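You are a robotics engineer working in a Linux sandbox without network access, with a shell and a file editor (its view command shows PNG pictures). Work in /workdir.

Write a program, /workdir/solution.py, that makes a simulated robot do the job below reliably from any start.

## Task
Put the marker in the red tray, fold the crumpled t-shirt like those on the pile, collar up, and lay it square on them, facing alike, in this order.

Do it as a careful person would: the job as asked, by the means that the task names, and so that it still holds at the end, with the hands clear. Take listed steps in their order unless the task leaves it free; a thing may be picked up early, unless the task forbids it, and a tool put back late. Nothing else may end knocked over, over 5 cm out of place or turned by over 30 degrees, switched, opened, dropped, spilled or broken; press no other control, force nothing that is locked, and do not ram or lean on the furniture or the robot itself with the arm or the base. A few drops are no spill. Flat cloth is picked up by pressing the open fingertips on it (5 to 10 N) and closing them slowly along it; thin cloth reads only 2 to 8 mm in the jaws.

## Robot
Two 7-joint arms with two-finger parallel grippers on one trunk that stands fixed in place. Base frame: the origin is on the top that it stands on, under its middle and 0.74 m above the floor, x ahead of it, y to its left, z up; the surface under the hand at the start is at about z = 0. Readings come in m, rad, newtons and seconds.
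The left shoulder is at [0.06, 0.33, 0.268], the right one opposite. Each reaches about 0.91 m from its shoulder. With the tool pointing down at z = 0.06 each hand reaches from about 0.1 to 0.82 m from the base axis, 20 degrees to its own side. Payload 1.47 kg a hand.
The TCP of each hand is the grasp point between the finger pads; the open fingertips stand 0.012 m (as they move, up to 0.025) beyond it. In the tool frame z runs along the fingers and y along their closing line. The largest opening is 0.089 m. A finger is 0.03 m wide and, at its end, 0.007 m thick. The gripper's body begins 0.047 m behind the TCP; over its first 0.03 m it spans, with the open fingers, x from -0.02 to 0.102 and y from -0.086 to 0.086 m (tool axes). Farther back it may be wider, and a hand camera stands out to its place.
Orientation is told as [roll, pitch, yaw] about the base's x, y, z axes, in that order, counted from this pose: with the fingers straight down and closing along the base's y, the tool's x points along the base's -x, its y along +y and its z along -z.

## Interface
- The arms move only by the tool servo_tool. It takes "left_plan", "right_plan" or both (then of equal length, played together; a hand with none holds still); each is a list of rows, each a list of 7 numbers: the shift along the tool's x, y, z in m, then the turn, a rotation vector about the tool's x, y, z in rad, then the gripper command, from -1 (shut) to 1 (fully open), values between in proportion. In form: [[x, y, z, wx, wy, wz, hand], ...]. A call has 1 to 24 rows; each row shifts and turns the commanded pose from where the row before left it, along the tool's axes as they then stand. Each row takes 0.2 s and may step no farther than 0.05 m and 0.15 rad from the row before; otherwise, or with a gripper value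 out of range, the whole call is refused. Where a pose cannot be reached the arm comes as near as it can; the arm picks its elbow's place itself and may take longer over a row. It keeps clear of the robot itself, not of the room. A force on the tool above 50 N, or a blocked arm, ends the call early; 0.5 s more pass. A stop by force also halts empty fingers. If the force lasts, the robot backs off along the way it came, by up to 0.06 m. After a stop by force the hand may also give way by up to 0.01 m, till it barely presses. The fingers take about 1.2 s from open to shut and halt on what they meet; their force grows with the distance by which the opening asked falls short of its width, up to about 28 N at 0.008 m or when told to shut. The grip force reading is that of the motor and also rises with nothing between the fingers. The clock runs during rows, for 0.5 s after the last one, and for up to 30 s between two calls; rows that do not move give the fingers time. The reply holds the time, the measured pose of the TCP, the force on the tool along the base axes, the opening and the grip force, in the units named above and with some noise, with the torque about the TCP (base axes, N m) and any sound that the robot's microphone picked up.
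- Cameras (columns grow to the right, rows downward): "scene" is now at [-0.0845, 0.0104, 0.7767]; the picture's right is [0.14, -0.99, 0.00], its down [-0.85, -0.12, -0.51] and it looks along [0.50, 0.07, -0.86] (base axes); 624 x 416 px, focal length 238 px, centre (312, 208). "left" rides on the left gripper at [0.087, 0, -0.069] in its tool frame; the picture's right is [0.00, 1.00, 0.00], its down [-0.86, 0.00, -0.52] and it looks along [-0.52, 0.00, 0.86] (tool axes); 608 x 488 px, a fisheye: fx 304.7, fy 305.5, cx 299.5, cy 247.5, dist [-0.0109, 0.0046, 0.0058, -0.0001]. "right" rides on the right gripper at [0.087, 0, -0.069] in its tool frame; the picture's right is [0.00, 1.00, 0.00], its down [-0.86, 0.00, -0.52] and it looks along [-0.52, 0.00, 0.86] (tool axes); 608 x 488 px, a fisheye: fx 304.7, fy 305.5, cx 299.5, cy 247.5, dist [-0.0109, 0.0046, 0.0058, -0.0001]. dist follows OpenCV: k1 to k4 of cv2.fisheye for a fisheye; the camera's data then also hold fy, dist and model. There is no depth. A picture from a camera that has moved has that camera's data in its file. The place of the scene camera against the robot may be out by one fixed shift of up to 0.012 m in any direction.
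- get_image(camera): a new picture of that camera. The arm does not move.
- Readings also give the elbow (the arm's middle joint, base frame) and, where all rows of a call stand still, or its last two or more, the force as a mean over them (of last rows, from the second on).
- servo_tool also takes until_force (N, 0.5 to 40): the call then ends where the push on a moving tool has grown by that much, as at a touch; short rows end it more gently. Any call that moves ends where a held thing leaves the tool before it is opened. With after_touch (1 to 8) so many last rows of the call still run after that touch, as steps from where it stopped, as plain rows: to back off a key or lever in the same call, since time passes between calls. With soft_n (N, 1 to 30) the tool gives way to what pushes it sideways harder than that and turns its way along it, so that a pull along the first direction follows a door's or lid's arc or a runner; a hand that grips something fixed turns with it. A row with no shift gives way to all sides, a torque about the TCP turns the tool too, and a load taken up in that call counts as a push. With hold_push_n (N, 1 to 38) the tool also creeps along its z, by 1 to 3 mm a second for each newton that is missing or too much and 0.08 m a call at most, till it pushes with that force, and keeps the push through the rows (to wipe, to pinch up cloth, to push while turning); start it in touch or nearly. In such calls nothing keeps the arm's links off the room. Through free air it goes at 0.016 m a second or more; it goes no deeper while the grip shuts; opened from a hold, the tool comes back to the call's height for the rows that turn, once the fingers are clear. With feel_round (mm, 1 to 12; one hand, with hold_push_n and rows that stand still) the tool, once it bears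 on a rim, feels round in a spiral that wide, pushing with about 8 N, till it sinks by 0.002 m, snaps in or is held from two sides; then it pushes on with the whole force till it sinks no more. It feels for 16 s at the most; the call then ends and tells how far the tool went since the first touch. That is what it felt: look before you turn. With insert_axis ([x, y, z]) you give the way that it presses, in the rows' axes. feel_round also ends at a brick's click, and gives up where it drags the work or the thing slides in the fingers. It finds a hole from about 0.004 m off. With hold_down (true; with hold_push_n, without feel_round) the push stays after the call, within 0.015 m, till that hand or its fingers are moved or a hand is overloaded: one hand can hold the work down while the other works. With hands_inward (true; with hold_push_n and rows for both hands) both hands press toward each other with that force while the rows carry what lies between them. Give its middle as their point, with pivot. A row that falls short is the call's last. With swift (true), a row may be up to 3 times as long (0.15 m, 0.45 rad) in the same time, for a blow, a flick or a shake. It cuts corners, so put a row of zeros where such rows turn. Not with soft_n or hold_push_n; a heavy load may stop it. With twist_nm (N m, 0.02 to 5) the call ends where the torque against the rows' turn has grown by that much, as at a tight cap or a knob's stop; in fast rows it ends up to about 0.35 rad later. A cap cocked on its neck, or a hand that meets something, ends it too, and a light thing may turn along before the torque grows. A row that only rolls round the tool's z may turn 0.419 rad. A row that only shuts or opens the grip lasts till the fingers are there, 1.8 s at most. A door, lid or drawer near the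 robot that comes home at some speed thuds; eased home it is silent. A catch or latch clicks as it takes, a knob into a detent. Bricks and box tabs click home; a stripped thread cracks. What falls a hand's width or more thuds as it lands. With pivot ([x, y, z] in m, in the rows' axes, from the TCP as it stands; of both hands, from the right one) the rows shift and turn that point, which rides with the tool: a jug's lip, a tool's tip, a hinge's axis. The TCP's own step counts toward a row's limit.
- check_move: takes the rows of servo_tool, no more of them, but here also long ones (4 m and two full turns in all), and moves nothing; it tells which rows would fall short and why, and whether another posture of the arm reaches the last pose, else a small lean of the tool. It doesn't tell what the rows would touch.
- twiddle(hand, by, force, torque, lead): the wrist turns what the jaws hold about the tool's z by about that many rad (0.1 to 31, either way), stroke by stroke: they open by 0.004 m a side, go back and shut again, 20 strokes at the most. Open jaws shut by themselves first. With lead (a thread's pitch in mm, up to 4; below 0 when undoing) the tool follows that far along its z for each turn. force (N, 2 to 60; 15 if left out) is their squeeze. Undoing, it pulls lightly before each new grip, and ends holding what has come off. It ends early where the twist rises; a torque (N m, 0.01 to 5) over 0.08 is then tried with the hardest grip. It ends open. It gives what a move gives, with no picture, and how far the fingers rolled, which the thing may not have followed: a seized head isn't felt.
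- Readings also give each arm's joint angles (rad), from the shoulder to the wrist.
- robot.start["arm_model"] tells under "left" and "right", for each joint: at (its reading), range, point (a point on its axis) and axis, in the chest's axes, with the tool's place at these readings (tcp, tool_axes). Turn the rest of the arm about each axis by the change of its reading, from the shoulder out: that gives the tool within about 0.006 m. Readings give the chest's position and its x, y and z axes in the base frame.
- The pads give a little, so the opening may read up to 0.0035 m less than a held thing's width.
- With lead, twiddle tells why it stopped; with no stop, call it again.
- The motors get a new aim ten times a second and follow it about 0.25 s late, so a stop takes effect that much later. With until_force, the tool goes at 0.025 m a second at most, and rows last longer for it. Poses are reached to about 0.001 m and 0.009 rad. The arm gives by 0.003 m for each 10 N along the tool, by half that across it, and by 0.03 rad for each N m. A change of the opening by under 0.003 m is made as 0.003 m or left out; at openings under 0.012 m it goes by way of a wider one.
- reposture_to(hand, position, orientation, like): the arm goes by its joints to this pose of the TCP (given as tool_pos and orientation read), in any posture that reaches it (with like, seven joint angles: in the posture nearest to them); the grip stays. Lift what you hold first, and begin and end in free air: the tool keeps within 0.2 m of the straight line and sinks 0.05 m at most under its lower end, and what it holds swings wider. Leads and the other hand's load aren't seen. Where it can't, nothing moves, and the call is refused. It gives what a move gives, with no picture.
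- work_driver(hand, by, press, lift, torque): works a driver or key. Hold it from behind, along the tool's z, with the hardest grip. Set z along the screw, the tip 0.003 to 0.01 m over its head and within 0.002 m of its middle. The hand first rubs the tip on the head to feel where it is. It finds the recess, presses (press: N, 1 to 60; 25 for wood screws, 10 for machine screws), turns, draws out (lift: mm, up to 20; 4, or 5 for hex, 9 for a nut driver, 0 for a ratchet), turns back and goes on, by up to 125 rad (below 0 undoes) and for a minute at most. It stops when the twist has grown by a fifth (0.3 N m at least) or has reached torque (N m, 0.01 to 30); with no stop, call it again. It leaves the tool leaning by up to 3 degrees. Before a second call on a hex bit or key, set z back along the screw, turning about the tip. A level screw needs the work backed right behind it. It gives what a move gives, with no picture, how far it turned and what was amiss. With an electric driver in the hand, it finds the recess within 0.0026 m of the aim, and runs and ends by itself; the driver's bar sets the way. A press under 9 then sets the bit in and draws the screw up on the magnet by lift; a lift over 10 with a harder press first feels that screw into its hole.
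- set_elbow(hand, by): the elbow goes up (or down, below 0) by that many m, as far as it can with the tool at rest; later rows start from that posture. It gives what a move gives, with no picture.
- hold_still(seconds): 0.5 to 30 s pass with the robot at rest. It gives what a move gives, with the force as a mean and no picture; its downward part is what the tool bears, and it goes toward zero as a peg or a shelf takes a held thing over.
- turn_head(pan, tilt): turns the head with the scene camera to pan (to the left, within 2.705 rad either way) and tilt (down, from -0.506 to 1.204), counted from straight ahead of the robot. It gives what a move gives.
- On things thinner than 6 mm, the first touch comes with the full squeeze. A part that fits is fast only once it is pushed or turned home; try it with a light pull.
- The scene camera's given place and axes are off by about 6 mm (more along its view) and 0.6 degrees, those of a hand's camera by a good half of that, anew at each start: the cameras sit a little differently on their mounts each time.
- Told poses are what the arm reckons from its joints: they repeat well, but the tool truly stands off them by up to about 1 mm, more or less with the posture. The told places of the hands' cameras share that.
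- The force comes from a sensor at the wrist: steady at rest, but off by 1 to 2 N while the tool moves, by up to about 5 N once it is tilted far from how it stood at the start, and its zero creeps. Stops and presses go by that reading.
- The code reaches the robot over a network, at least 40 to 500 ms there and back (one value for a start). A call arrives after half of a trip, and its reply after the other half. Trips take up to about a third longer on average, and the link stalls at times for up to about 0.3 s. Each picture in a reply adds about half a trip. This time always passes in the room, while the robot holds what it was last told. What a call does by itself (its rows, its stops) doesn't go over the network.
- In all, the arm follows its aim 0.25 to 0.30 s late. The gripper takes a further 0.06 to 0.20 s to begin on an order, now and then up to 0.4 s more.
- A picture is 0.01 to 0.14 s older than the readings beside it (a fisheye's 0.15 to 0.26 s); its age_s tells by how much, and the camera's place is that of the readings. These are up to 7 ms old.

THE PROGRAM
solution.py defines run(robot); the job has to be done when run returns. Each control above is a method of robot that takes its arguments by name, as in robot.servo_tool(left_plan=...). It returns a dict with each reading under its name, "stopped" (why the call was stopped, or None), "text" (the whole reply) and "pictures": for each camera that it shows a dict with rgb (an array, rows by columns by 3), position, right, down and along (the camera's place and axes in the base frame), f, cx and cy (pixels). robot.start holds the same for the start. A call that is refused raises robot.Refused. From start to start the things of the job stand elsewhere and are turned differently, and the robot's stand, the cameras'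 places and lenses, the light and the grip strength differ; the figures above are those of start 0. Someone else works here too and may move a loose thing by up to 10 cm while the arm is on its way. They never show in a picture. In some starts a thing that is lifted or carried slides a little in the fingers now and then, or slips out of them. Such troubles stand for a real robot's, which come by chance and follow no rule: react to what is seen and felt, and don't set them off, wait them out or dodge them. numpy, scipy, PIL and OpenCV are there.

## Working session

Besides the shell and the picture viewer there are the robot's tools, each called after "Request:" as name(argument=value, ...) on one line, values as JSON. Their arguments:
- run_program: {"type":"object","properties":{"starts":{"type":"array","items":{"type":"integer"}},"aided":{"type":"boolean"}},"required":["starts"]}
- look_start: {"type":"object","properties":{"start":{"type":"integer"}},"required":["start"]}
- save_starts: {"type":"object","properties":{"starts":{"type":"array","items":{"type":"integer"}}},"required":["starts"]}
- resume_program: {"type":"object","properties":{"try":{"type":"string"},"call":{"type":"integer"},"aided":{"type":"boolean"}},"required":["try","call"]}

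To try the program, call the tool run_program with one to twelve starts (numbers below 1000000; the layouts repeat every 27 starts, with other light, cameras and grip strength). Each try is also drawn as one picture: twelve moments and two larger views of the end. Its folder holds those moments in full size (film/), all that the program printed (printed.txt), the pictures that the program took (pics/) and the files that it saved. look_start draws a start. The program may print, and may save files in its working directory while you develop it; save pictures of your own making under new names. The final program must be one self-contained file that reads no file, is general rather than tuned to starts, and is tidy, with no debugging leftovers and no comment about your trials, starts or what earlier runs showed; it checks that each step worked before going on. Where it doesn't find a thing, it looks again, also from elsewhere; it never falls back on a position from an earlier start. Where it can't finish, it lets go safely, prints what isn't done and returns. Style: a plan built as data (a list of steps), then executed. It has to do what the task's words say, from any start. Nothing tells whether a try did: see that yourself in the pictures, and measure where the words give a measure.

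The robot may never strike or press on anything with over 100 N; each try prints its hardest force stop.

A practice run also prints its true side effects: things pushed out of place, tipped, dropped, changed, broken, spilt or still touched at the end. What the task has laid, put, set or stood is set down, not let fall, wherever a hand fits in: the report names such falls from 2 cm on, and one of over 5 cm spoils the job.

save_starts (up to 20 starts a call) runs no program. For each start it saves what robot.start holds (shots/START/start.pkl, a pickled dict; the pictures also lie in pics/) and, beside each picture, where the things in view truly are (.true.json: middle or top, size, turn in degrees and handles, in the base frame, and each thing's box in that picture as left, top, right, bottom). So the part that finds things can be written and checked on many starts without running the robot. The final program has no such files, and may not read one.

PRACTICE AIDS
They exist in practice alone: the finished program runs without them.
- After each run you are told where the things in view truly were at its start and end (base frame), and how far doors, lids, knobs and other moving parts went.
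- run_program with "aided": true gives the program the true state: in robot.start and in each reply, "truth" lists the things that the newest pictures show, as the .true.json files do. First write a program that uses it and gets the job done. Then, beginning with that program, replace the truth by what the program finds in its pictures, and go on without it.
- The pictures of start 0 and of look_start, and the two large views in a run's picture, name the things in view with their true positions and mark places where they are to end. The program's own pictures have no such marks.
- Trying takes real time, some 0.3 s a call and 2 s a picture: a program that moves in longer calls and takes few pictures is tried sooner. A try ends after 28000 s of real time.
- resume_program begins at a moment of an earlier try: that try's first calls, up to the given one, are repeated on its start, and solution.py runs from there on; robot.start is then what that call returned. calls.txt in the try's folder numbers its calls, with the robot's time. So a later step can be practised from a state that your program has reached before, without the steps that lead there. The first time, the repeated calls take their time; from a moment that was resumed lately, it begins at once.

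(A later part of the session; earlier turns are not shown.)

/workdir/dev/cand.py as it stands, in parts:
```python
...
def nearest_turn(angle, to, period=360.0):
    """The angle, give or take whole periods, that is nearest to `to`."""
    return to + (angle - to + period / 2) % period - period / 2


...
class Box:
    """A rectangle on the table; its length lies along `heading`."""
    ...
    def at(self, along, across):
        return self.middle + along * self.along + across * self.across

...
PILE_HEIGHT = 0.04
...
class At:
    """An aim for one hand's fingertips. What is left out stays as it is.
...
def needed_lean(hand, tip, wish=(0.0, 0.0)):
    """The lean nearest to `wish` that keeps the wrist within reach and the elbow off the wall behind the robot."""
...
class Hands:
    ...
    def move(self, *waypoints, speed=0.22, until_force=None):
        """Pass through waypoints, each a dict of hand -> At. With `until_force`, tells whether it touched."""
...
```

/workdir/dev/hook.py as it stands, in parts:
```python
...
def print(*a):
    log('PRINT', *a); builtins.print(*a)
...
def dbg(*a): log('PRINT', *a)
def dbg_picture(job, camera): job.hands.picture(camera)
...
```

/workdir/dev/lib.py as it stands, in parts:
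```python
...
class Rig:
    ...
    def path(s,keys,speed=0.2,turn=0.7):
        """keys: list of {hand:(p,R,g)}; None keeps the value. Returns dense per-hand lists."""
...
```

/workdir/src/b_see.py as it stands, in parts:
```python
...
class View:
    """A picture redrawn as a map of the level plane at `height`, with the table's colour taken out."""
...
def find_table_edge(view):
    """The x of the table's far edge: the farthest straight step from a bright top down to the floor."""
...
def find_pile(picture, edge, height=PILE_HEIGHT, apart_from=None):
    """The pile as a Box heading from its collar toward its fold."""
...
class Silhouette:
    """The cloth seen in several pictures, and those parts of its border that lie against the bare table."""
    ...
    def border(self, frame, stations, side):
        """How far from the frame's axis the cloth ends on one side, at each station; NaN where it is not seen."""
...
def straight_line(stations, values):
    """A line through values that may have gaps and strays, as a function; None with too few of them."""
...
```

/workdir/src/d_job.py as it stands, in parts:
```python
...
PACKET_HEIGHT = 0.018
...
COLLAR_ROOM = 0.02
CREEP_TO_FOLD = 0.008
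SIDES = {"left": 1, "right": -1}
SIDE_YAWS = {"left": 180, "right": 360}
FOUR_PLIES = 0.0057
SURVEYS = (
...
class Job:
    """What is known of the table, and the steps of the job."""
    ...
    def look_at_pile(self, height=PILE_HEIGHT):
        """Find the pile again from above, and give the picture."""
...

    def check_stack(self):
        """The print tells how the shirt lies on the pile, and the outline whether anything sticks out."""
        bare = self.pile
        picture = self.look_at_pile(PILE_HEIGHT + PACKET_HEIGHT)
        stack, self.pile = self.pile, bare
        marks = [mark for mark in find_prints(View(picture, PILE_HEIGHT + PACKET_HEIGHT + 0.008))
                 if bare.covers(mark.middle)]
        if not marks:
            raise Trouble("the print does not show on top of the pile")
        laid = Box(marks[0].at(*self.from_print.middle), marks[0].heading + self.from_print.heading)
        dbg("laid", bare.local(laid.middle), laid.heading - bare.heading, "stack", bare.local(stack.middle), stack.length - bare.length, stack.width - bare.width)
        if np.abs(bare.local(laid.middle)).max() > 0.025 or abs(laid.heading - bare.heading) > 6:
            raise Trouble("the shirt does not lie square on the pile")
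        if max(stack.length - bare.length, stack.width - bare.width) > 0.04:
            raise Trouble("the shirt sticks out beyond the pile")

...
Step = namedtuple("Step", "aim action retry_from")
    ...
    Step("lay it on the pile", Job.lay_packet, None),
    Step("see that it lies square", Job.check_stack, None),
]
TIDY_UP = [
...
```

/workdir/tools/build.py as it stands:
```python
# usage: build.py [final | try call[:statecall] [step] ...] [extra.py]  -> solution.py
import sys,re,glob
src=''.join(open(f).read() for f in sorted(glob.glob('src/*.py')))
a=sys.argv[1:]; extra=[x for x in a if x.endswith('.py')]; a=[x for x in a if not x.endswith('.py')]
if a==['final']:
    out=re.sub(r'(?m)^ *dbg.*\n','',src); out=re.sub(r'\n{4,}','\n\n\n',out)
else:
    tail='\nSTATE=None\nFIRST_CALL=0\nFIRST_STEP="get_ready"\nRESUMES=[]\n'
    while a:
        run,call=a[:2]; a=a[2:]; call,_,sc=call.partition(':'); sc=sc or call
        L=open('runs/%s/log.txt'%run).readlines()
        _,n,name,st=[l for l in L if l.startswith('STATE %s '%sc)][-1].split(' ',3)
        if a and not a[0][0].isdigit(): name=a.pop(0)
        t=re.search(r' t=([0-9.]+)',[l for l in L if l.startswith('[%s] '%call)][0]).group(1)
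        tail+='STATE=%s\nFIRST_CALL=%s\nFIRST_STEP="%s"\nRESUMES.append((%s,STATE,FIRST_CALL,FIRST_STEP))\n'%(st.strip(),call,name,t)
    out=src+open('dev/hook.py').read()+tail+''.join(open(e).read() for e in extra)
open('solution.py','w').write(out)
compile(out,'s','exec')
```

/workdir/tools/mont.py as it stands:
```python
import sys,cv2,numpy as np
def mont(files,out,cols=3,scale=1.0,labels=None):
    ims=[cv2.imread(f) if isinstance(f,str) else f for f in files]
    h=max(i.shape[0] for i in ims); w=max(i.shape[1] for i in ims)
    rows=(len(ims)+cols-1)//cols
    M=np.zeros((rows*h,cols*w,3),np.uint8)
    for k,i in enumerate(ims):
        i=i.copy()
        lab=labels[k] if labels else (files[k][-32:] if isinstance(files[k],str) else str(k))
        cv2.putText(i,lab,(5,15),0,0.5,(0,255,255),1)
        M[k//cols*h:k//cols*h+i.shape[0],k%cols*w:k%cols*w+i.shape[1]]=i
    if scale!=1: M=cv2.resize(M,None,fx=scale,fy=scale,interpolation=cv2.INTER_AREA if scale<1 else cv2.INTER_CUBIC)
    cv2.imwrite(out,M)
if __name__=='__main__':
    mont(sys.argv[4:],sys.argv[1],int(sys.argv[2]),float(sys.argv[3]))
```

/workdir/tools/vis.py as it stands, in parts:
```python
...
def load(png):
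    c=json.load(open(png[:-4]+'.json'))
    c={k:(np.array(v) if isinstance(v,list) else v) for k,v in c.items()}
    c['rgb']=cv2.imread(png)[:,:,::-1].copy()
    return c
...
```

Request:
run_program(starts=[538,559])

```text
start 538: the program ran to its end; ended at 279 s after 132 calls; force stops 0; side effects: none; picture: runs/062_start538/film.png
truly, at the start (base frame, m): marker middle [0.51, 0.491, 0.01], turned 93.0 degrees; red tray top [0.307, -0.252, 0.004], turned 103.0 degrees; blue work t-shirt middle [0.352, 0.154, 0.02], its own corners (two of the hem, then the upper outer ends) [[0.428, -0.099, 0.01], [0.367, 0.095, 0.001], [0.333, 0.195, 0.02], [0.362, -0.111, 0.006]], the middle of its top edge [0.324, 0.108, 0.002], 25% lying open; folded blue t-shirt middle [0.277, 0.589, 0.029], turned 91.0 degrees; folded blue t-shirt middle [0.271, 0.583, 0.01], turned 89.0 degrees; red tray middle [0.307, -0.252, 0.013], turned 103.0 degrees
truly, at the end (base frame, m): marker middle [0.31, -0.25, 0.014], turned -167.0 degrees; red tray top [0.305, -0.251, 0.004], turned 104.0 degrees; blue work t-shirt middle [0.315, 0.591, 0.053], its own corners (two of the hem, then the upper outer ends) [[0.182, 0.528, 0.044], [0.19, 0.644, 0.047], [0.287, 0.703, 0.067], [0.272, 0.439, 0.025]], the middle of its top edge [0.147, 0.592, 0.041], 27% lying open; red tray middle [0.305, -0.251, 0.013], turned 104.0 degrees; folded blue t-shirt middle [0.301, 0.599, 0.029], turned 93.0 degrees; folded blue t-shirt middle [0.295, 0.594, 0.01], turned 90.0 degrees
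Done: the marker is in the tray, and the shirt lies folded on the pile.

start 559: the program ran to its end; ended at 346 s after 147 calls; force stops 0; side effects: none; picture: runs/062_start559/film.png
truly, at the start (base frame, m): marker middle [0.5, 0.439, 0.01], turned 90.0 degrees; red tray top [0.315, -0.262, 0.004], turned 84.0 degrees; blue work t-shirt middle [0.352, 0.154, 0.02], its own corners (two of the hem, then the upper outer ends) [[0.428, -0.099, 0.01], [0.367, 0.095, 0.001], [0.333, 0.195, 0.02], [0.362, -0.111, 0.006]], the middle of its top edge [0.324, 0.108, 0.002], 25% lying open; folded blue t-shirt middle [0.276, 0.589, 0.029], turned 91.0 degrees; folded blue t-shirt middle [0.271, 0.583, 0.01], turned 89.0 degrees; red tray middle [0.315, -0.262, 0.013], turned 84.0 degrees
truly, at the end (base frame, m): marker middle [0.327, -0.27, 0.014], turned 174.0 degrees; red tray top [0.315, -0.273, 0.004], turned 84.0 degrees; blue work t-shirt middle [0.291, 0.591, 0.052], its own corners (two of the hem, then the upper outer ends) [[0.152, 0.555, 0.048], [0.178, 0.64, 0.048], [0.255, 0.686, 0.049], [0.252, 0.492, 0.049]], the middle of its top edge [0.123, 0.592, 0.041], 28% lying open; red tray middle [0.315, -0.273, 0.013], turned 84.0 degrees; folded blue t-shirt middle [0.271, 0.6, 0.029], turned 92.0 degrees; folded blue t-shirt middle [0.265, 0.595, 0.01], turned 90.0 degrees
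Could not pick up the marker: the fingers landed on something beside the marker.
Done: the marker is in the tray, and the shirt lies folded on the pile.
```

```bash
cd /workdir && python3 tools/fin3.py 062_start538 062_start559; cp v/m1.png v/m2.png; python3 - <<'E'
import sys,glob; sys.path.insert(0,'tools')
from vis import *
def br(i): return np.clip(255*(i/255.)**0.6,0,255).astype(np.uint8)
ims=[];lab=[]
for r in ('062_start538','062_start559'):
    a=sorted(glob.glob('runs/%s/pics/*.png'%r))
    fs=[[f for f in a if 'scene' in f][-1],[f for f in a if 'right' in f][-1],[f for f in a if 'left' in f][-1]]
    if r.endswith('559'): fs=[f for f in a if 'left' in f][2:8:3]+fs[2:]
    ims+=[cv2.resize(br(load(f)['rgb'][:,:,::-1]),(608,488)) for f in fs]; lab+=[r[-3:]+' '+os.path.basename(f) for f in fs]
mont(ims,'v/m1.png',3,1,labels=lab)
E
```

```text
062_start538 skims 0 pile 0.341 x 0.278, stack 0.338 x 0.286 heading 0.0 print [ 0.051 -0.003] -0.4
062_start559 skims 1 pile 0.344 x 0.278, stack 0.349 x 0.299 heading -3.7 print [ 0.043 -0.011] -6.9
```

View /workdir/v/m2.png

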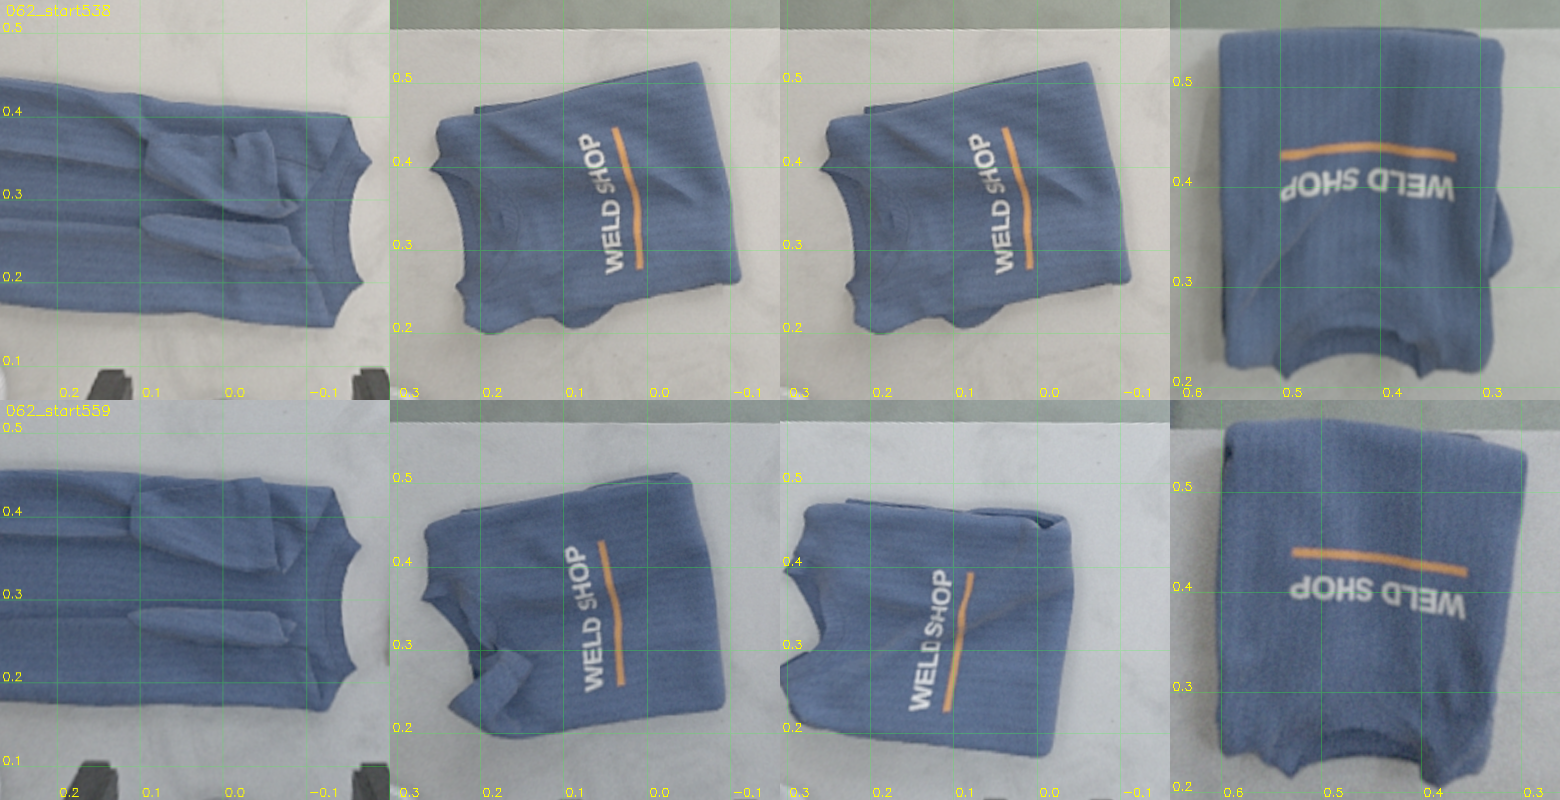

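View /workdir/v/m1.png

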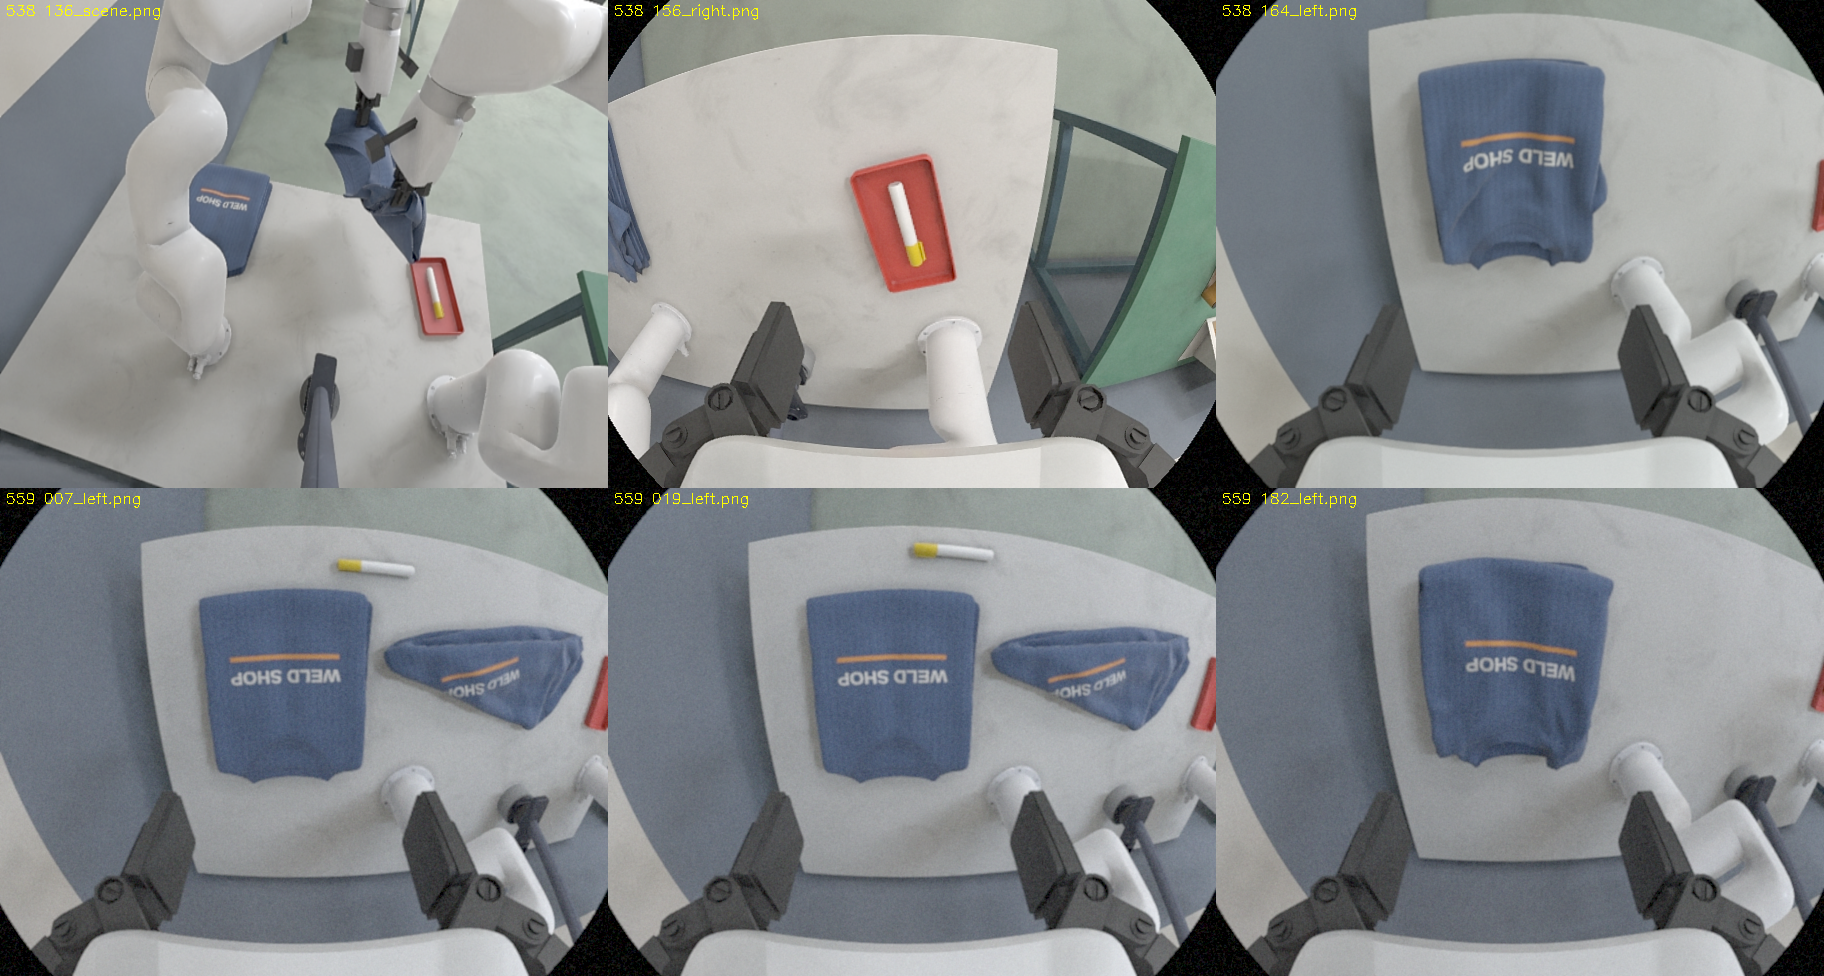

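```bash
cd /workdir && sed -n '/^def straight_line/,/^def /p' src/b_see.py | head -20; sed -n 96,116p runs/062_start538/calls.txt | tr '\n' ';'; echo; cat > tools/bulge.py <<'E'
import sys,glob,importlib.util; sys.path.insert(0,'tools')
from vis import *
spec=importlib.util.spec_from_file_location('S','dev/final_v6.py'); S=importlib.util.module_from_spec(spec); spec.loader.exec_module(S)
for r in sys.argv[1:]:
    fs=sorted(glob.glob('runs/'+r+'/pics/*.png')); n=lambda f:int(os.path.basename(f)[:3])
    lefts=[f for f in fs if 'left' in f]; edge=S.find_table_edge(S.View(load(lefts[1])))
    sc=[n(f) for f in fs if 'scene' in f][-1]
    p=load([f for f in lefts if n(f)>sc][0]); b=S.find_pile(p,edge+0.15,0.057)
    seen=S.Silhouette([p],edge+0.15,None,S.PILE_HEIGHT); st=np.arange(-0.13,0.15,0.005); o=[]
    for side in (1,-1):
        bo=seen.border(b,st,side); line=S.straight_line(st,bo); ex=bo-line(st); k=np.nanargmax(ex)
        o.append('%4.0f at %4.0f line %3.0f nan %d'%(1000*ex[k],1000*st[k],1000*line(st[k]),np.isnan(bo).sum()))
    print(r,' | '.join(o))
E
python3 tools/bulge.py 049_start405 049_start419 054_start438 054_start443 055_start463 055_start467 057_start486 057_start502 058_start489 058_start498 059_start509 059_start506 061_start523 061_start527 062_start559 062_start538; python3 tools/excess.py 062_start538; cat dev/x_538.py
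```

```text
def straight_line(stations, values):
    """A line through values that may have gaps and strays, as a function; None with too few of them."""
    good = np.isfinite(values)
    if good.sum() < 6:
        return None
    stations, values = stations[good], values[good]
    first, second = np.triu_indices(len(values), 3)
    slope = np.median((values[second] - values[first]) / (stations[second] - stations[first]))
    return np.poly1d([slope, np.median(values - slope * stations)])
96 201.1 s servo_tool;97 204.0 s servo_tool;98 204.1 s get_image;99 204.5 s get_image;100 204.6 s get_image;101 206.6 s servo_tool;102 211.1 s servo_tool;103 213.4 s servo_tool;104 215.5 s servo_tool;105 218.3 s servo_tool;106 219.7 s servo_tool;107 223.1 s servo_tool;108 223.2 s get_image;109 228.4 s servo_tool;110 232.2 s servo_tool;111 234.9 s servo_tool;112 236.3 s servo_tool;113 240.7 s servo_tool;114 244.3 s servo_tool;115 245.6 s servo_tool;116 245.7 s get_image;
049_start405    4 at -130 line 148 nan 0 |    4 at   70 line 147 nan 0
049_start419    4 at -125 line 140 nan 0 |    2 at   35 line 139 nan 0
054_start438    2 at   90 line 155 nan 0 |   10 at  -20 line 147 nan 0
054_start443    4 at -130 line 137 nan 0 |    5 at  145 line 139 nan 0
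055_start463    3 at  -35 line 139 nan 0 |    6 at -130 line 137 nan 0
055_start467    5 at -130 line 136 nan 0 |    3 at  125 line 143 nan 0
057_start486    2 at  -50 line 147 nan 0 |    3 at  -65 line 147 nan 0
057_start502   11 at   25 line 144 nan 0 |    4 at  150 line 148 nan 0
058_start489    3 at  140 line 145 nan 0 |    5 at   30 line 142 nan 0
058_start498    3 at -120 line 128 nan 0 |    2 at -125 line 134 nan 0
059_start509    4 at  145 line 153 nan 0 |    6 at -120 line 140 nan 0
059_start506    3 at -130 line 141 nan 0 |    3 at   15 line 141 nan 0
061_start523    8 at -130 line 139 nan 0 |    4 at -125 line 129 nan 0
061_start527    3 at    5 line 144 nan 0 |    5 at -115 line 148 nan 0
062_start559    3 at   15 line 151 nan 0 |    2 at  -40 line 141 nan 0
062_start538    2 at   -5 line 146 nan 0 |   16 at  -55 line 133 nan 0
062_start538 hem 260 outline 268 excess 8 by side {'left': 10, 'right': -2} ledges {'left': 13, 'right': -9} hem to grip 38

FIRST_STEP="take_packet"; FIRST_CALL=109
_init=Job.__init__
def init(self, robot):
    _init(self, robot)
    self.edge=0.5652261575587398
    self.pile=Box([0.38884092884197236, 0.4231888371461488],0.8425242304801941,0.3436317857701143,0.2755584403776892)
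    self.packet=Box([0.3602515402990679, 0.08023445075103497],-77.72580592214962,0.3523,0.267)
    self.hem=Box([0.33592345986859956, 0.1970007593563241],97.1945862178358,0.0,0.2601339285714286)
    self.ledges={'left': 0.013000000000000012, 'right': -0.009000000000000008}
    self.from_print=Box([-0.061191700072263426, 0.00819891789859369],1.9032565415583917,0.0,0.0)
    self.collar_reach=0.22573564010555605
    self.pile_home=Box([0.2781578558347872, 0.591291497207017],1.1017061471939087,0.34185986898382414,0.275525980036051)
Job.__init__=init
TIDY_UP=[]
```

```bash
cd /workdir && cp src/d_job.py dev/d_job_v14.txt && python3 - <<'E'
p='src/d_job.py'; s=open(p).read()
def rep(a,b):
    global s
    assert s.count(a)==1,(a,s.count(a)); s=s.replace(a,b)
rep('''CREEP_TO_FOLD = 0.008
''','''CREEP_TO_FOLD = 0.008
MAY_STICK_OUT = 0.012
TUCK = ((0.012, 0.014), (0.004, 0.030), (0.002, 0.046), (-0.016, 0.048), (0.015, 0.052))
''')
rep('''    def check_stack(self):
        """The print tells how the shirt lies on the pile, and the outline whether anything sticks out."""
        bare = self.pile
        picture = self.look_at_pile(PILE_HEIGHT + PACKET_HEIGHT)
        stack, self.pile = self.pile, bare
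''','''    def look_at_stack(self):
        """Give the outline of the pile with the shirt on it, and the picture."""
        bare = self.pile
        picture = self.look_at_pile(PILE_HEIGHT + PACKET_HEIGHT)
        stack, self.pile = self.pile, bare
        return stack, picture

    def bulge(self, stack, picture):
        """Cloth that sticks out from a side of the stack, as a Box on that side's line, heading outward."""
        seen = Silhouette([picture], self.edge + 0.15, None, PILE_HEIGHT)
        stations = np.arange(-0.13, 0.15, 0.005)
        for side in SIDES.values():
            border = seen.border(stack, stations, side)
            line = straight_line(stations, border)
            if line is None:
                continue
            beyond = np.nan_to_num(border - line(stations))
            dbg("beyond", side, np.round(1000 * beyond).astype(int).tolist())
            if beyond.max() > MAY_STICK_OUT:
                station = stations[beyond.argmax()]
                return Box(stack.at(station, side * line(station)), stack.heading + side * 90, beyond.max())
        return None

    def tuck_in(self):
        """Scoop up a sleeve that hangs out at the side with shut fingers, and push it in between the halves."""
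        hands = self.hands

        def fingers(bulge, out, z, lean=18):
            place = bulge.at(out, 0)
            return {"left": At(place, z, nearest_turn(bulge.heading + 90, 180, 180), 0.0,
                               needed_lean("left", np.array([*place, z]), -lean * bulge.along))}

        for _ in range(2):
            bulge = self.bulge(*self.look_at_stack())
            if bulge is None:
                return
            hands.move(fingers(bulge, bulge.length + 0.025, 0.14, 0), fingers(bulge, bulge.length + 0.025, 0.012))
            dbg_picture(self, "left")
            hands.move(*[fingers(bulge, out, z) for out, z in TUCK[:3]], speed=0.05)
            dbg_picture(self, "left")
            hands.move(*[fingers(bulge, out, z) for out, z in TUCK[3:4]], speed=0.05)
            dbg_picture(self, "left")
            hands.move(*[fingers(bulge, out, z) for out, z in TUCK[4:]], speed=0.05)
            hands.move(fingers(bulge, 0.02, 0.16, 0))

    def check_stack(self):
        """The print tells how the shirt lies on the pile, and the outline whether anything sticks out."""
        bare = self.pile
        stack, picture = self.look_at_stack()
''')
rep('''        if max(stack.length - bare.length, stack.width - bare.width) > 0.04:
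''','''        if max(stack.length - bare.length, stack.width - bare.width) > 0.04 or self.bulge(stack, picture):
''')
rep('''    Step("see that it lies square", Job.check_stack, None),
''','''    Step("tuck in what sticks out", Job.tuck_in, None),
    Step("see that it lies square", Job.check_stack, None),
''')
open(p,'w').write(s)
E
sed -i 's/FIRST_STEP="take_packet"; FIRST_CALL=109/FIRST_STEP="tuck_in"; FIRST_CALL=114/' dev/x_538.py; python3 tools/build.py dev/x_538.py; grep -n "class Box" -A28 src/*.py | head -50; grep -n "def nearest_turn" -A4 src/*.py
```

```text
src/b_see.py:59:class Box:
src/b_see.py-60-    """A rectangle on the table; its length lies along `heading`."""
src/b_see.py-61-
src/b_see.py-62-    def __init__(self, middle, heading, length=0.0, width=0.0):
src/b_see.py-63-        self.middle, self.heading = np.array(middle, float), heading
src/b_see.py-64-        self.length, self.width = length, width
src/b_see.py-65-        self.along, self.across = unit(heading), unit(heading + 90)
src/b_see.py-66-
src/b_see.py-67-    @classmethod
src/b_see.py-68-    def between(cls, start, toward):
src/b_see.py-69-        """A frame at one place that heads toward another."""
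src/b_see.py-70-        return cls(start, heading_of(np.subtract(toward, start)))
src/b_see.py-71-
src/b_see.py-72-    @classmethod
src/b_see.py-73-    def around(cls, points, near=0.0):
src/b_see.py-74-        """The smallest box round the points, with its length within 45 degrees of `near`."""
src/b_see.py-75-        angle = cv2.minAreaRect((points * 1000).astype(np.float32))[2]
src/b_see.py-76-        frame = cls((0, 0), nearest_turn(angle, near, 90))
src/b_see.py-77-        local = frame.local(points)
src/b_see.py-78-        low, high = local.min(axis=0), local.max(axis=0)
src/b_see.py-79-        return cls(frame.at(*(low + high) / 2), frame.heading, *(high - low))
src/b_see.py-80-
src/b_see.py-81-    def at(self, along, across):
src/b_see.py-82-        return self.middle + along * self.along + across * self.across
src/b_see.py-83-
src/b_see.py-84-    def local(self, points):
src/b_see.py-85-        return (np.asarray(points) - self.middle) @ np.array([self.along, self.across]).T
src/b_see.py-86-
src/b_see.py-87-    def moved(self, shift):
src/a_head.py:26:def nearest_turn(angle, to, period=360.0):
src/a_head.py-27-    """The angle, give or take whole periods, that is nearest to `to`."""
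src/a_head.py-28-    return to + (angle - to + period / 2) % period - period / 2
src/a_head.py-29-
src/a_head.py-30-
```

```bash
cd /workdir && cat dev/x_538.py && grep -n "def look_at_stack" -A 130 src/d_job.py | head -220
```

```text
FIRST_STEP="tuck_in"; FIRST_CALL=114
_init=Job.__init__
def init(self, robot):
    _init(self, robot)
    self.edge=0.5652261575587398
    self.pile=Box([0.38884092884197236, 0.4231888371461488],0.8425242304801941,0.3436317857701143,0.2755584403776892)
    self.packet=Box([0.3602515402990679, 0.08023445075103497],-77.72580592214962,0.3523,0.267)
    self.hem=Box([0.33592345986859956, 0.1970007593563241],97.1945862178358,0.0,0.2601339285714286)
    self.ledges={'left': 0.013000000000000012, 'right': -0.009000000000000008}
    self.from_print=Box([-0.061191700072263426, 0.00819891789859369],1.9032565415583917,0.0,0.0)
    self.collar_reach=0.22573564010555605
    self.pile_home=Box([0.2781578558347872, 0.591291497207017],1.1017061471939087,0.34185986898382414,0.275525980036051)
Job.__init__=init
TIDY_UP=[]
717:    def look_at_stack(self):
718-        """Give the outline of the pile with the shirt on it, and the picture."""
719-        bare = self.pile
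720-        picture = self.look_at_pile(PILE_HEIGHT + PACKET_HEIGHT)
721-        stack, self.pile = self.pile, bare
722-        return stack, picture
723-
724-    def bulge(self, stack, picture):
725-        """Cloth that sticks out from a side of the stack, as a Box on that side's line, heading outward."""
726-        seen = Silhouette([picture], self.edge + 0.15, None, PILE_HEIGHT)
727-        stations = np.arange(-0.13, 0.15, 0.005)
728-        for side in SIDES.values():
729-            border = seen.border(stack, stations, side)
730-            line = straight_line(stations, border)
731-            if line is None:
732-                continue
733-            beyond = np.nan_to_num(border - line(stations))
734-            dbg("beyond", side, np.round(1000 * beyond).astype(int).tolist())
735-            if beyond.max() > MAY_STICK_OUT:
736-                station = stations[beyond.argmax()]
737-                return Box(stack.at(station, side * line(station)), stack.heading + side * 90, beyond.max())
738-        return None
739-
740-    def tuck_in(self):
741-        """Scoop up a sleeve that hangs out at the side with shut fingers, and push it in between the halves."""
742-        hands = self.hands
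743-
744-        def fingers(bulge, out, z, lean=18):
745-            place = bulge.at(out, 0)
746-            return {"left": At(place, z, nearest_turn(bulge.heading + 90, 180, 180), 0.0,
747-                               needed_lean("left", np.array([*place, z]), -lean * bulge.along))}
748-
749-        for _ in range(2):
750-            bulge = self.bulge(*self.look_at_stack())
751-            if bulge is None:
752-                return
753-            hands.move(fingers(bulge, bulge.length + 0.025, 0.14, 0), fingers(bulge, bulge.length + 0.025, 0.012))
754-            dbg_picture(self, "left")
755-            hands.move(*[fingers(bulge, out, z) for out, z in TUCK[:3]], speed=0.05)
756-            dbg_picture(self, "left")
757-            hands.move(*[fingers(bulge, out, z) for out, z in TUCK[3:4]], speed=0.05)
758-            dbg_picture(self, "left")
759-            hands.move(*[fingers(bulge, out, z) for out, z in TUCK[4:]], speed=0.05)
760-            hands.move(fingers(bulge, 0.02, 0.16, 0))
761-
762-    def check_stack(self):
763-        """The print tells how the shirt lies on the pile, and the outline whether anything sticks out."""
764-        bare = self.pile
765-        stack, picture = self.look_at_stack()
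766-        marks = [mark for mark in find_prints(View(picture, PILE_HEIGHT + PACKET_HEIGHT + 0.008))
767-                 if bare.covers(mark.middle)]
768-        if not marks:
769-            raise Trouble("the print does not show on top of the pile")
770-        laid = Box(marks[0].at(*self.from_print.middle), marks[0].heading + self.from_print.heading)
771-        dbg("laid", bare.local(laid.middle), laid.heading - bare.heading, "stack", bare.local(stack.middle), stack.length - bare.length, stack.width - bare.width)
772-        if np.abs(bare.local(laid.middle)).max() > 0.025 or abs(laid.heading - bare.heading) > 6:
773-            raise Trouble("the shirt does not lie square on the pile")
774-        if max(stack.length - bare.length, stack.width - bare.width) > 0.04 or self.bulge(stack, picture):
775-            raise Trouble("the shirt sticks out beyond the pile")
776-
777-    def return_pile(self):
778-        if self.pile_home is not None:
779-            self.slide_pile(self.pile_home, PILE_HEIGHT + PACKET_HEIGHT)
780-            self.pile_home = None
781-
782-
783-# ---------------------------------------------------------------- the plan
784-
785-Step = namedtuple("Step", "aim action retry_from")
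786-PLAN = [
787-    Step("bring the arms into posture", Job.get_ready, Job.get_ready),
788-    Step("find the pile and the tray", Job.survey, Job.get_ready),
789-    Step("pick up the marker", Job.pick_marker, Job.pick_marker),
790-    Step("put the marker in the tray", Job.put_marker, Job.check_marker),
791-    Step("see that the marker is in the tray", Job.check_marker, Job.pick_marker),
792-    Step("slide the tray aside", Job.clear_tray, Job.clear_tray),
793-    Step("take hold of the crumpled shirt", Job.take_heap, Job.take_heap),
794-    Step("shake the shirt out", Job.shake_out, None),
795-    Step("take hold of its hem", Job.take_hem, None),
796-    Step("spread it face down", Job.spread, None),
797-    Step("fold in the near side", Job.fold_near_side, None),
798-    Step("look at the far side", Job.look_at_far_side, None),
799-    Step("bring the far side on to the table", Job.haul_in, None),
800-    Step("fold in the far side", Job.fold_far_side, None),
801-    Step("lift the shoulders", Job.lift_shoulders, None),
802-    Step("fold the shirt in half", Job.fold_in_half, None),
803-    Step("measure the folded shirt", Job.measure_packet, None),
804-    Step("turn its collar out", Job.turn_out_collar, None),
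805-    Step("draw the pile within reach", Job.fetch_pile, Job.fetch_pile),
806-    Step("take hold of the folded shirt", Job.take_packet, None),
807-    Step("lift it", Job.lift_packet, Job.take_packet),
808-    Step("lay it on the pile", Job.lay_packet, None),
809-    Step("tuck in what sticks out", Job.tuck_in, None),
810-    Step("see that it lies square", Job.check_stack, None),
811-]
812-TIDY_UP = [
813-    Step("have the tray in its place, with the marker in it", Job.return_tray, Job.return_tray),
814-    Step("have the pile in its place", Job.return_pile, Job.return_pile),
815-]
816-RETRIES = 5
817-
818-
819-def attempt(action, job):
820-    """Carry out one action; gives what went wrong, if anything."""
821-    try:
822-        action(job)
823-    except (Trouble, job.hands.robot.Refused) as trouble:
824-        return str(trouble)
825-    return None
826-
827-
828-def carry_out(steps, job):
829-    """Work through a list of steps, going back where one fails and may be retried; gives the steps left undone."""
830-    actions = [step.action for step in steps]
831-    index, retries = 0, RETRIES
832-    dbg_start = dbg_restore(job, steps); index = dbg_start
833-    while index < len(steps):
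834-        step = steps[index]
835-        dbg_state(job, step.action.__name__)
836-        trouble = attempt(step.action, job)
837-        if trouble is None:
838-            index += 1
839-            continue
840-        print(f"Could not {step.aim}: {trouble}.")
841-        attempt(Job.stand_clear, job)
842-        if step.retry_from is None or not retries:
843-            break
844-        index, retries = actions.index(step.retry_from), retries - 1
845-    return steps[index:]
846-
847-
```

Request:
resume_program(try="062_start538", call=114)

```text
start 538: the program ran to its end; ended at 273 s after 24 calls; force stops 0; side effects: shirt pile was pushed out of place; picture: runs/063_start538/film.png
truly, at the start (base frame, m): marker middle [0.51, 0.491, 0.01], turned 93.0 degrees; red tray top [0.307, -0.252, 0.004], turned 103.0 degrees; blue work t-shirt middle [0.352, 0.154, 0.02], its own corners (two of the hem, then the upper outer ends) [[0.428, -0.099, 0.01], [0.367, 0.095, 0.001], [0.333, 0.195, 0.02], [0.362, -0.111, 0.006]], the middle of its top edge [0.324, 0.108, 0.002], 25% lying open; folded blue t-shirt middle [0.277, 0.589, 0.029], turned 91.0 degrees; folded blue t-shirt middle [0.271, 0.583, 0.01], turned 89.0 degrees; red tray middle [0.307, -0.252, 0.013], turned 103.0 degrees
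truly, at the end (base frame, m): marker middle [0.313, -0.289, 0.014], turned -167.0 degrees; red tray top [0.308, -0.29, 0.004], turned 103.0 degrees; blue work t-shirt middle [0.4, 0.418, 0.053], its own corners (two of the hem, then the upper outer ends) [[0.265, 0.36, 0.044], [0.277, 0.476, 0.047], [0.377, 0.531, 0.067], [0.354, 0.288, 0.048]], the middle of its top edge [0.232, 0.425, 0.041], 27% lying open; folded blue t-shirt middle [0.387, 0.426, 0.029], turned 91.0 degrees; folded blue t-shirt middle [0.381, 0.421, 0.01], turned 88.0 degrees
Could not see that it lies square: the shirt sticks out beyond the pile.
Not done: see that it lies square.
```

```bash
cd /workdir && cat runs/063_start538/log.txt | tail -30; ls runs/063_start538/pics | tail -30; grep -n "^TUCK" -A3 src/*.py; cat tools/vis.py | head -40
```

```text
PRINT beyond -1 [0, 0, 0, -1, -3, -3, -3, -3, -4, -6, -4, 0, 4, 9, 13, 15, 15, 14, 14, 16, 16, 16, 13, 13, 9, 7, 3, 0, 0, 0, 0, -1, -1, -1, -1, -1, -2, -2, 0, 0, 0, -1, 1, 1, 1, 1, 0, 0, 0, -2, -1, -1, -1, 1, 1, 0, 0]
[127] servo_tool rows=11 t=262.3 real=63 
      l [0.3525, 0.2342, 0.0346] [-18.0, 0.0, 180.0] F [0.1, -0.7, 0.1] w 0.0 q [-0.75, -0.04, 1.21, 2.71, -0.44, 0.63, 0.83] E 0.0999
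[128] pic c128_left 0.237
[129] servo_tool rows=7 t=264.4 real=76 
      l [0.3517, 0.2737, 0.069] [-18.0, 0.0, -180.0] F [-0.2, -0.7, -0.3] w 0.0 q [-0.55, -0.3, 0.96, 2.77, -0.08, 0.67, 0.44] E 0.0309
[130] pic c130_left 0.23
[131] servo_tool rows=2 t=265.5 real=86 
      l [0.352, 0.2913, 0.0709] [-18.0, 0.0, -180.0] F [0.0, -1.5, 0.1] w 0.0 q [-0.55, -0.33, 0.91, 2.79, -0.08, 0.66, 0.39] E 0.0268
[132] pic c132_left 0.232
[133] servo_tool rows=4 t=267.0 real=99 
      l [0.3522, 0.2604, 0.075] [-18.0, -0.0, -180.0] F [0.2, -0.6, 0.1] w 0.0 q [-0.52, -0.3, 0.96, 2.74, -0.07, 0.71, 0.46] E 0.03
[134] servo_tool rows=3 t=268.2 real=107 
      l [0.3554, 0.2623, 0.1834] [-2.0, -8.0, -180.0] F [0.0, -0.5, -0.2] w 0.0 q [-0.37, -0.48, 0.55, 2.54, 0.25, 1.17, 0.0] E -0.0198
STATE 134 check_stack ({'edge': 0.5652261575587398, 'tray': None, 'pile': ('Box', [0.38884092884197236, 0.4231888371461488], 0.8425242304801941, 0.3436317857701143, 0.2755584403776892), 'tray_home': None, 'pile_home': ('Box', [0.2781578558347872, 0.591291497207017], 1.1017061471939087, 0.34185986898382414, 0.275525980036051), 'shirt': None, 'folds': None, 'far_parts': None, 'span': None, 'skew': None, 'lip': None, 'hem': ('Box', [0.33592345986859956, 0.1970007593563241], 97.1945862178358, 0.0, 0.2601339285714286), 'packet': ('Box', [0.3602515402990679, 0.08023445075103497], -77.72580592214962, 0.3523, 0.267), 'from_print': ('Box', [-0.061191700072263426, 0.00819891789859369], 1.9032565415583917, 0.0, 0.0), 'collar_reach': 0.22573564010555605, 'ledges': {'left': 0.013000000000000012, 'right': -0.009000000000000008}, 'hold': None, 'from_hem': 0.027}, {'left': ('np', [0.35200000000000053, 0.2620000000000008, 0.16000000000000003, 180.0, -7.791516230432907, 1.8144626837994196, 0.0]), 'right': ('np', [0.3804492200098539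, -0.031075593353421967, 0.42024304900393455, 179.9916192628043, 3.323275340998514, 0.5145975558287714, 0.0496])})
[135] servo_tool rows=8 t=271.2 real=113 
      l [0.4071, 0.4225, 0.444] [-0.0, 4.0, 180.0] F [-0.1, -0.7, -0.2] w 0.0888 q [-0.51, -0.39, 0.17, 1.81, 0.09, 1.65, -0.34] E 0.0091
[136] pic c136_left 0.233
PRINT pile [0.387 0.415] 0.0 0.3380000000000003 0.28600000000000025
PRINT laid [-0.011 -0.002] 0.7942374139620938 stack [-0.002  -0.0082] -0.005631785770113973 0.01044155962231108
PRINT beyond 1 [-1, -1, 1, 1, 0, -1, -1, -1, -1, -1, -1, -1, -2, -2, -2, -2, 0, 0, 0, 0, 0, 0, 0, 0, 2, 2, 1, 1, 1, 1, 1, 1, 1, 1, 1, 1, 1, 1, 1, 1, 0, 0, 0, 0, 0, 0, 0, 0, 0, -2, 0, 0, 0, -1, -1, -1, -1]
PRINT beyond -1 [0, 0, 0, -2, -3, -3, -3, -5, -5, -6, -5, 0, 7, 12, 15, 17, 17, 17, 17, 16, 16, 16, 14, 12, 7, 5, 3, 1, -1, -2, -2, 0, 0, 0, -1, -1, -1, -1, -1, 0, 0, 0, 0, 2, 1, 1, 1, 1, -1, -2, -2, 0, 0, 0, 1, 1, 1]
PRINT Could not see that it lies square: the shirt sticks out beyond the pile.
[137] servo_tool rows=1 t=272.4 real=116 
      l [0.4071, 0.4226, 0.444] [-0.0, 4.0, 180.0] F [0.0, -0.4, 0.0] w 0.0888 q [-0.51, -0.39, 0.17, 1.81, 0.09, 1.65, -0.34] E 0.0091
      r [0.3793, -0.0314, 0.4452] [-0.0, 3.0, -180.0] F [-0.1, -0.1, 0.0] w 0.0496 q [1.92, -0.22, -0.97, 1.54, -0.22, 1.68, 0.92] E 0.112
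[138] servo_tool rows=2 t=273.4 real=117 
      l [0.4091, 0.4231, 0.4447] [-0.0, 0.0, 180.0] F [-0.3, -0.6, 0.1] w 0.0888 q [-0.51, -0.33, 0.19, 1.74, 0.06, 1.72, -0.32] E 0.025
      r [0.3797, -0.0313, 0.4449] [0.0, -0.0, -180.0] F [0.1, -0.3, -0.1] w 0.0496 q [1.92, -0.12, -1.06, 1.47, -0.11, 1.74, 0.84] E 0.1068
PRINT Not done: see that it lies square.
147_left.json
147_left.png
149_left.json
149_left.png
151_left.json
151_left.png
153_left.json
153_left.png
158_left.json
158_left.png
160_left.json
160_left.png
162_left.json
162_left.png
164_left.json
164_left.png
169_left.json
169_left.png
src/d_job.py:38:TUCK = ((0.012, 0.014), (0.004, 0.030), (0.002, 0.046), (-0.016, 0.048), (0.015, 0.052))
src/d_job.py-39-SIDES = {"left": 1, "right": -1}
src/d_job.py-40-SIDE_YAWS = {"left": 180, "right": 360}
src/d_job.py-41-FOUR_PLIES = 0.0057
import json,cv2,numpy as np,sys,os
sys.path.insert(0,os.path.dirname(__file__))
from mont import mont
def load(png):
    c=json.load(open(png[:-4]+'.json'))
    c={k:(np.array(v) if isinstance(v,list) else v) for k,v in c.items()}
    c['rgb']=cv2.imread(png)[:,:,::-1].copy()
    return c
def project(c,P):
    d=np.asarray(P,float)-c['position']
    x,y,z=d@c['right'],d@c['down'],d@c['along']
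    if c.get('model')=='fisheye':
        r=np.hypot(x,y)+1e-12; t=np.arctan2(r,z); k=c['dist']
        td=t*(1+k[0]*t**2+k[1]*t**4+k[2]*t**6+k[3]*t**8)
        return np.stack([c['cx']+c['f']*td*x/r,c['cy']+c['fy']*td*y/r],-1)
    z=np.maximum(z,1e-6)
    return np.stack([c['cx']+c['f']*x/z,c['cy']+c['f']*y/z],-1)
X0,X1,Y0,Y1=-0.1,0.7,-0.45,0.85
def ortho(c,z=0.0,res=0.00125,grid=True,box=None):
    x0,x1,y0,y1=box or (X0,X1,Y0,Y1)
    xs=np.arange(x1,x0,-res); ys=np.arange(y1,y0,-res)
    P=np.stack(list(np.meshgrid(xs,ys,indexing='ij'))+[np.full((len(xs),len(ys)),z)],-1)
    uv=project(c,P).astype(np.float32)
    im=cv2.remap(c['rgb'][:,:,::-1],uv[...,0],uv[...,1],cv2.INTER_CUBIC)
    im=np.ascontiguousarray(im)
    if grid:
        o=im.copy()
        for x in np.arange(np.ceil(x0*10)/10,x1,0.1):
            r=int(round((x1-x)/res)); cv2.line(o,(0,r),(im.shape[1],r),(0,255,0),1); cv2.putText(im,'%.1f'%x,(2,r-2),0,0.4,(0,255,255),1);cv2.putText(o,'%.1f'%x,(2,r-2),0,0.4,(0,255,255),1)
        for y in np.arange(np.ceil(y0*10)/10,y1,0.1):
            r=int(round((y1-y)/res)); cv2.line(o,(r,0),(r,im.shape[0]),(0,255,0),1); cv2.putText(im,'%.1f'%y,(r+2,im.shape[0]-4),0,0.4,(0,255,255),1);cv2.putText(o,'%.1f'%y,(r+2,im.shape[0]-4),0,0.4,(0,255,255),1)
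        im=cv2.addWeighted(im,0.75,o,0.25,0)
    return im
if __name__=='__main__':
    out,cols,z=sys.argv[1],int(sys.argv[2]),float(sys.argv[3])
    fs=sys.argv[4:]
    mont([ortho(load(f),z,res=0.00125*(1 if len(fs)<3 else 1.4 if cols<3 else 2.1)) for f in fs],out,cols,1,labels=[f[-32:] for f in fs])
```

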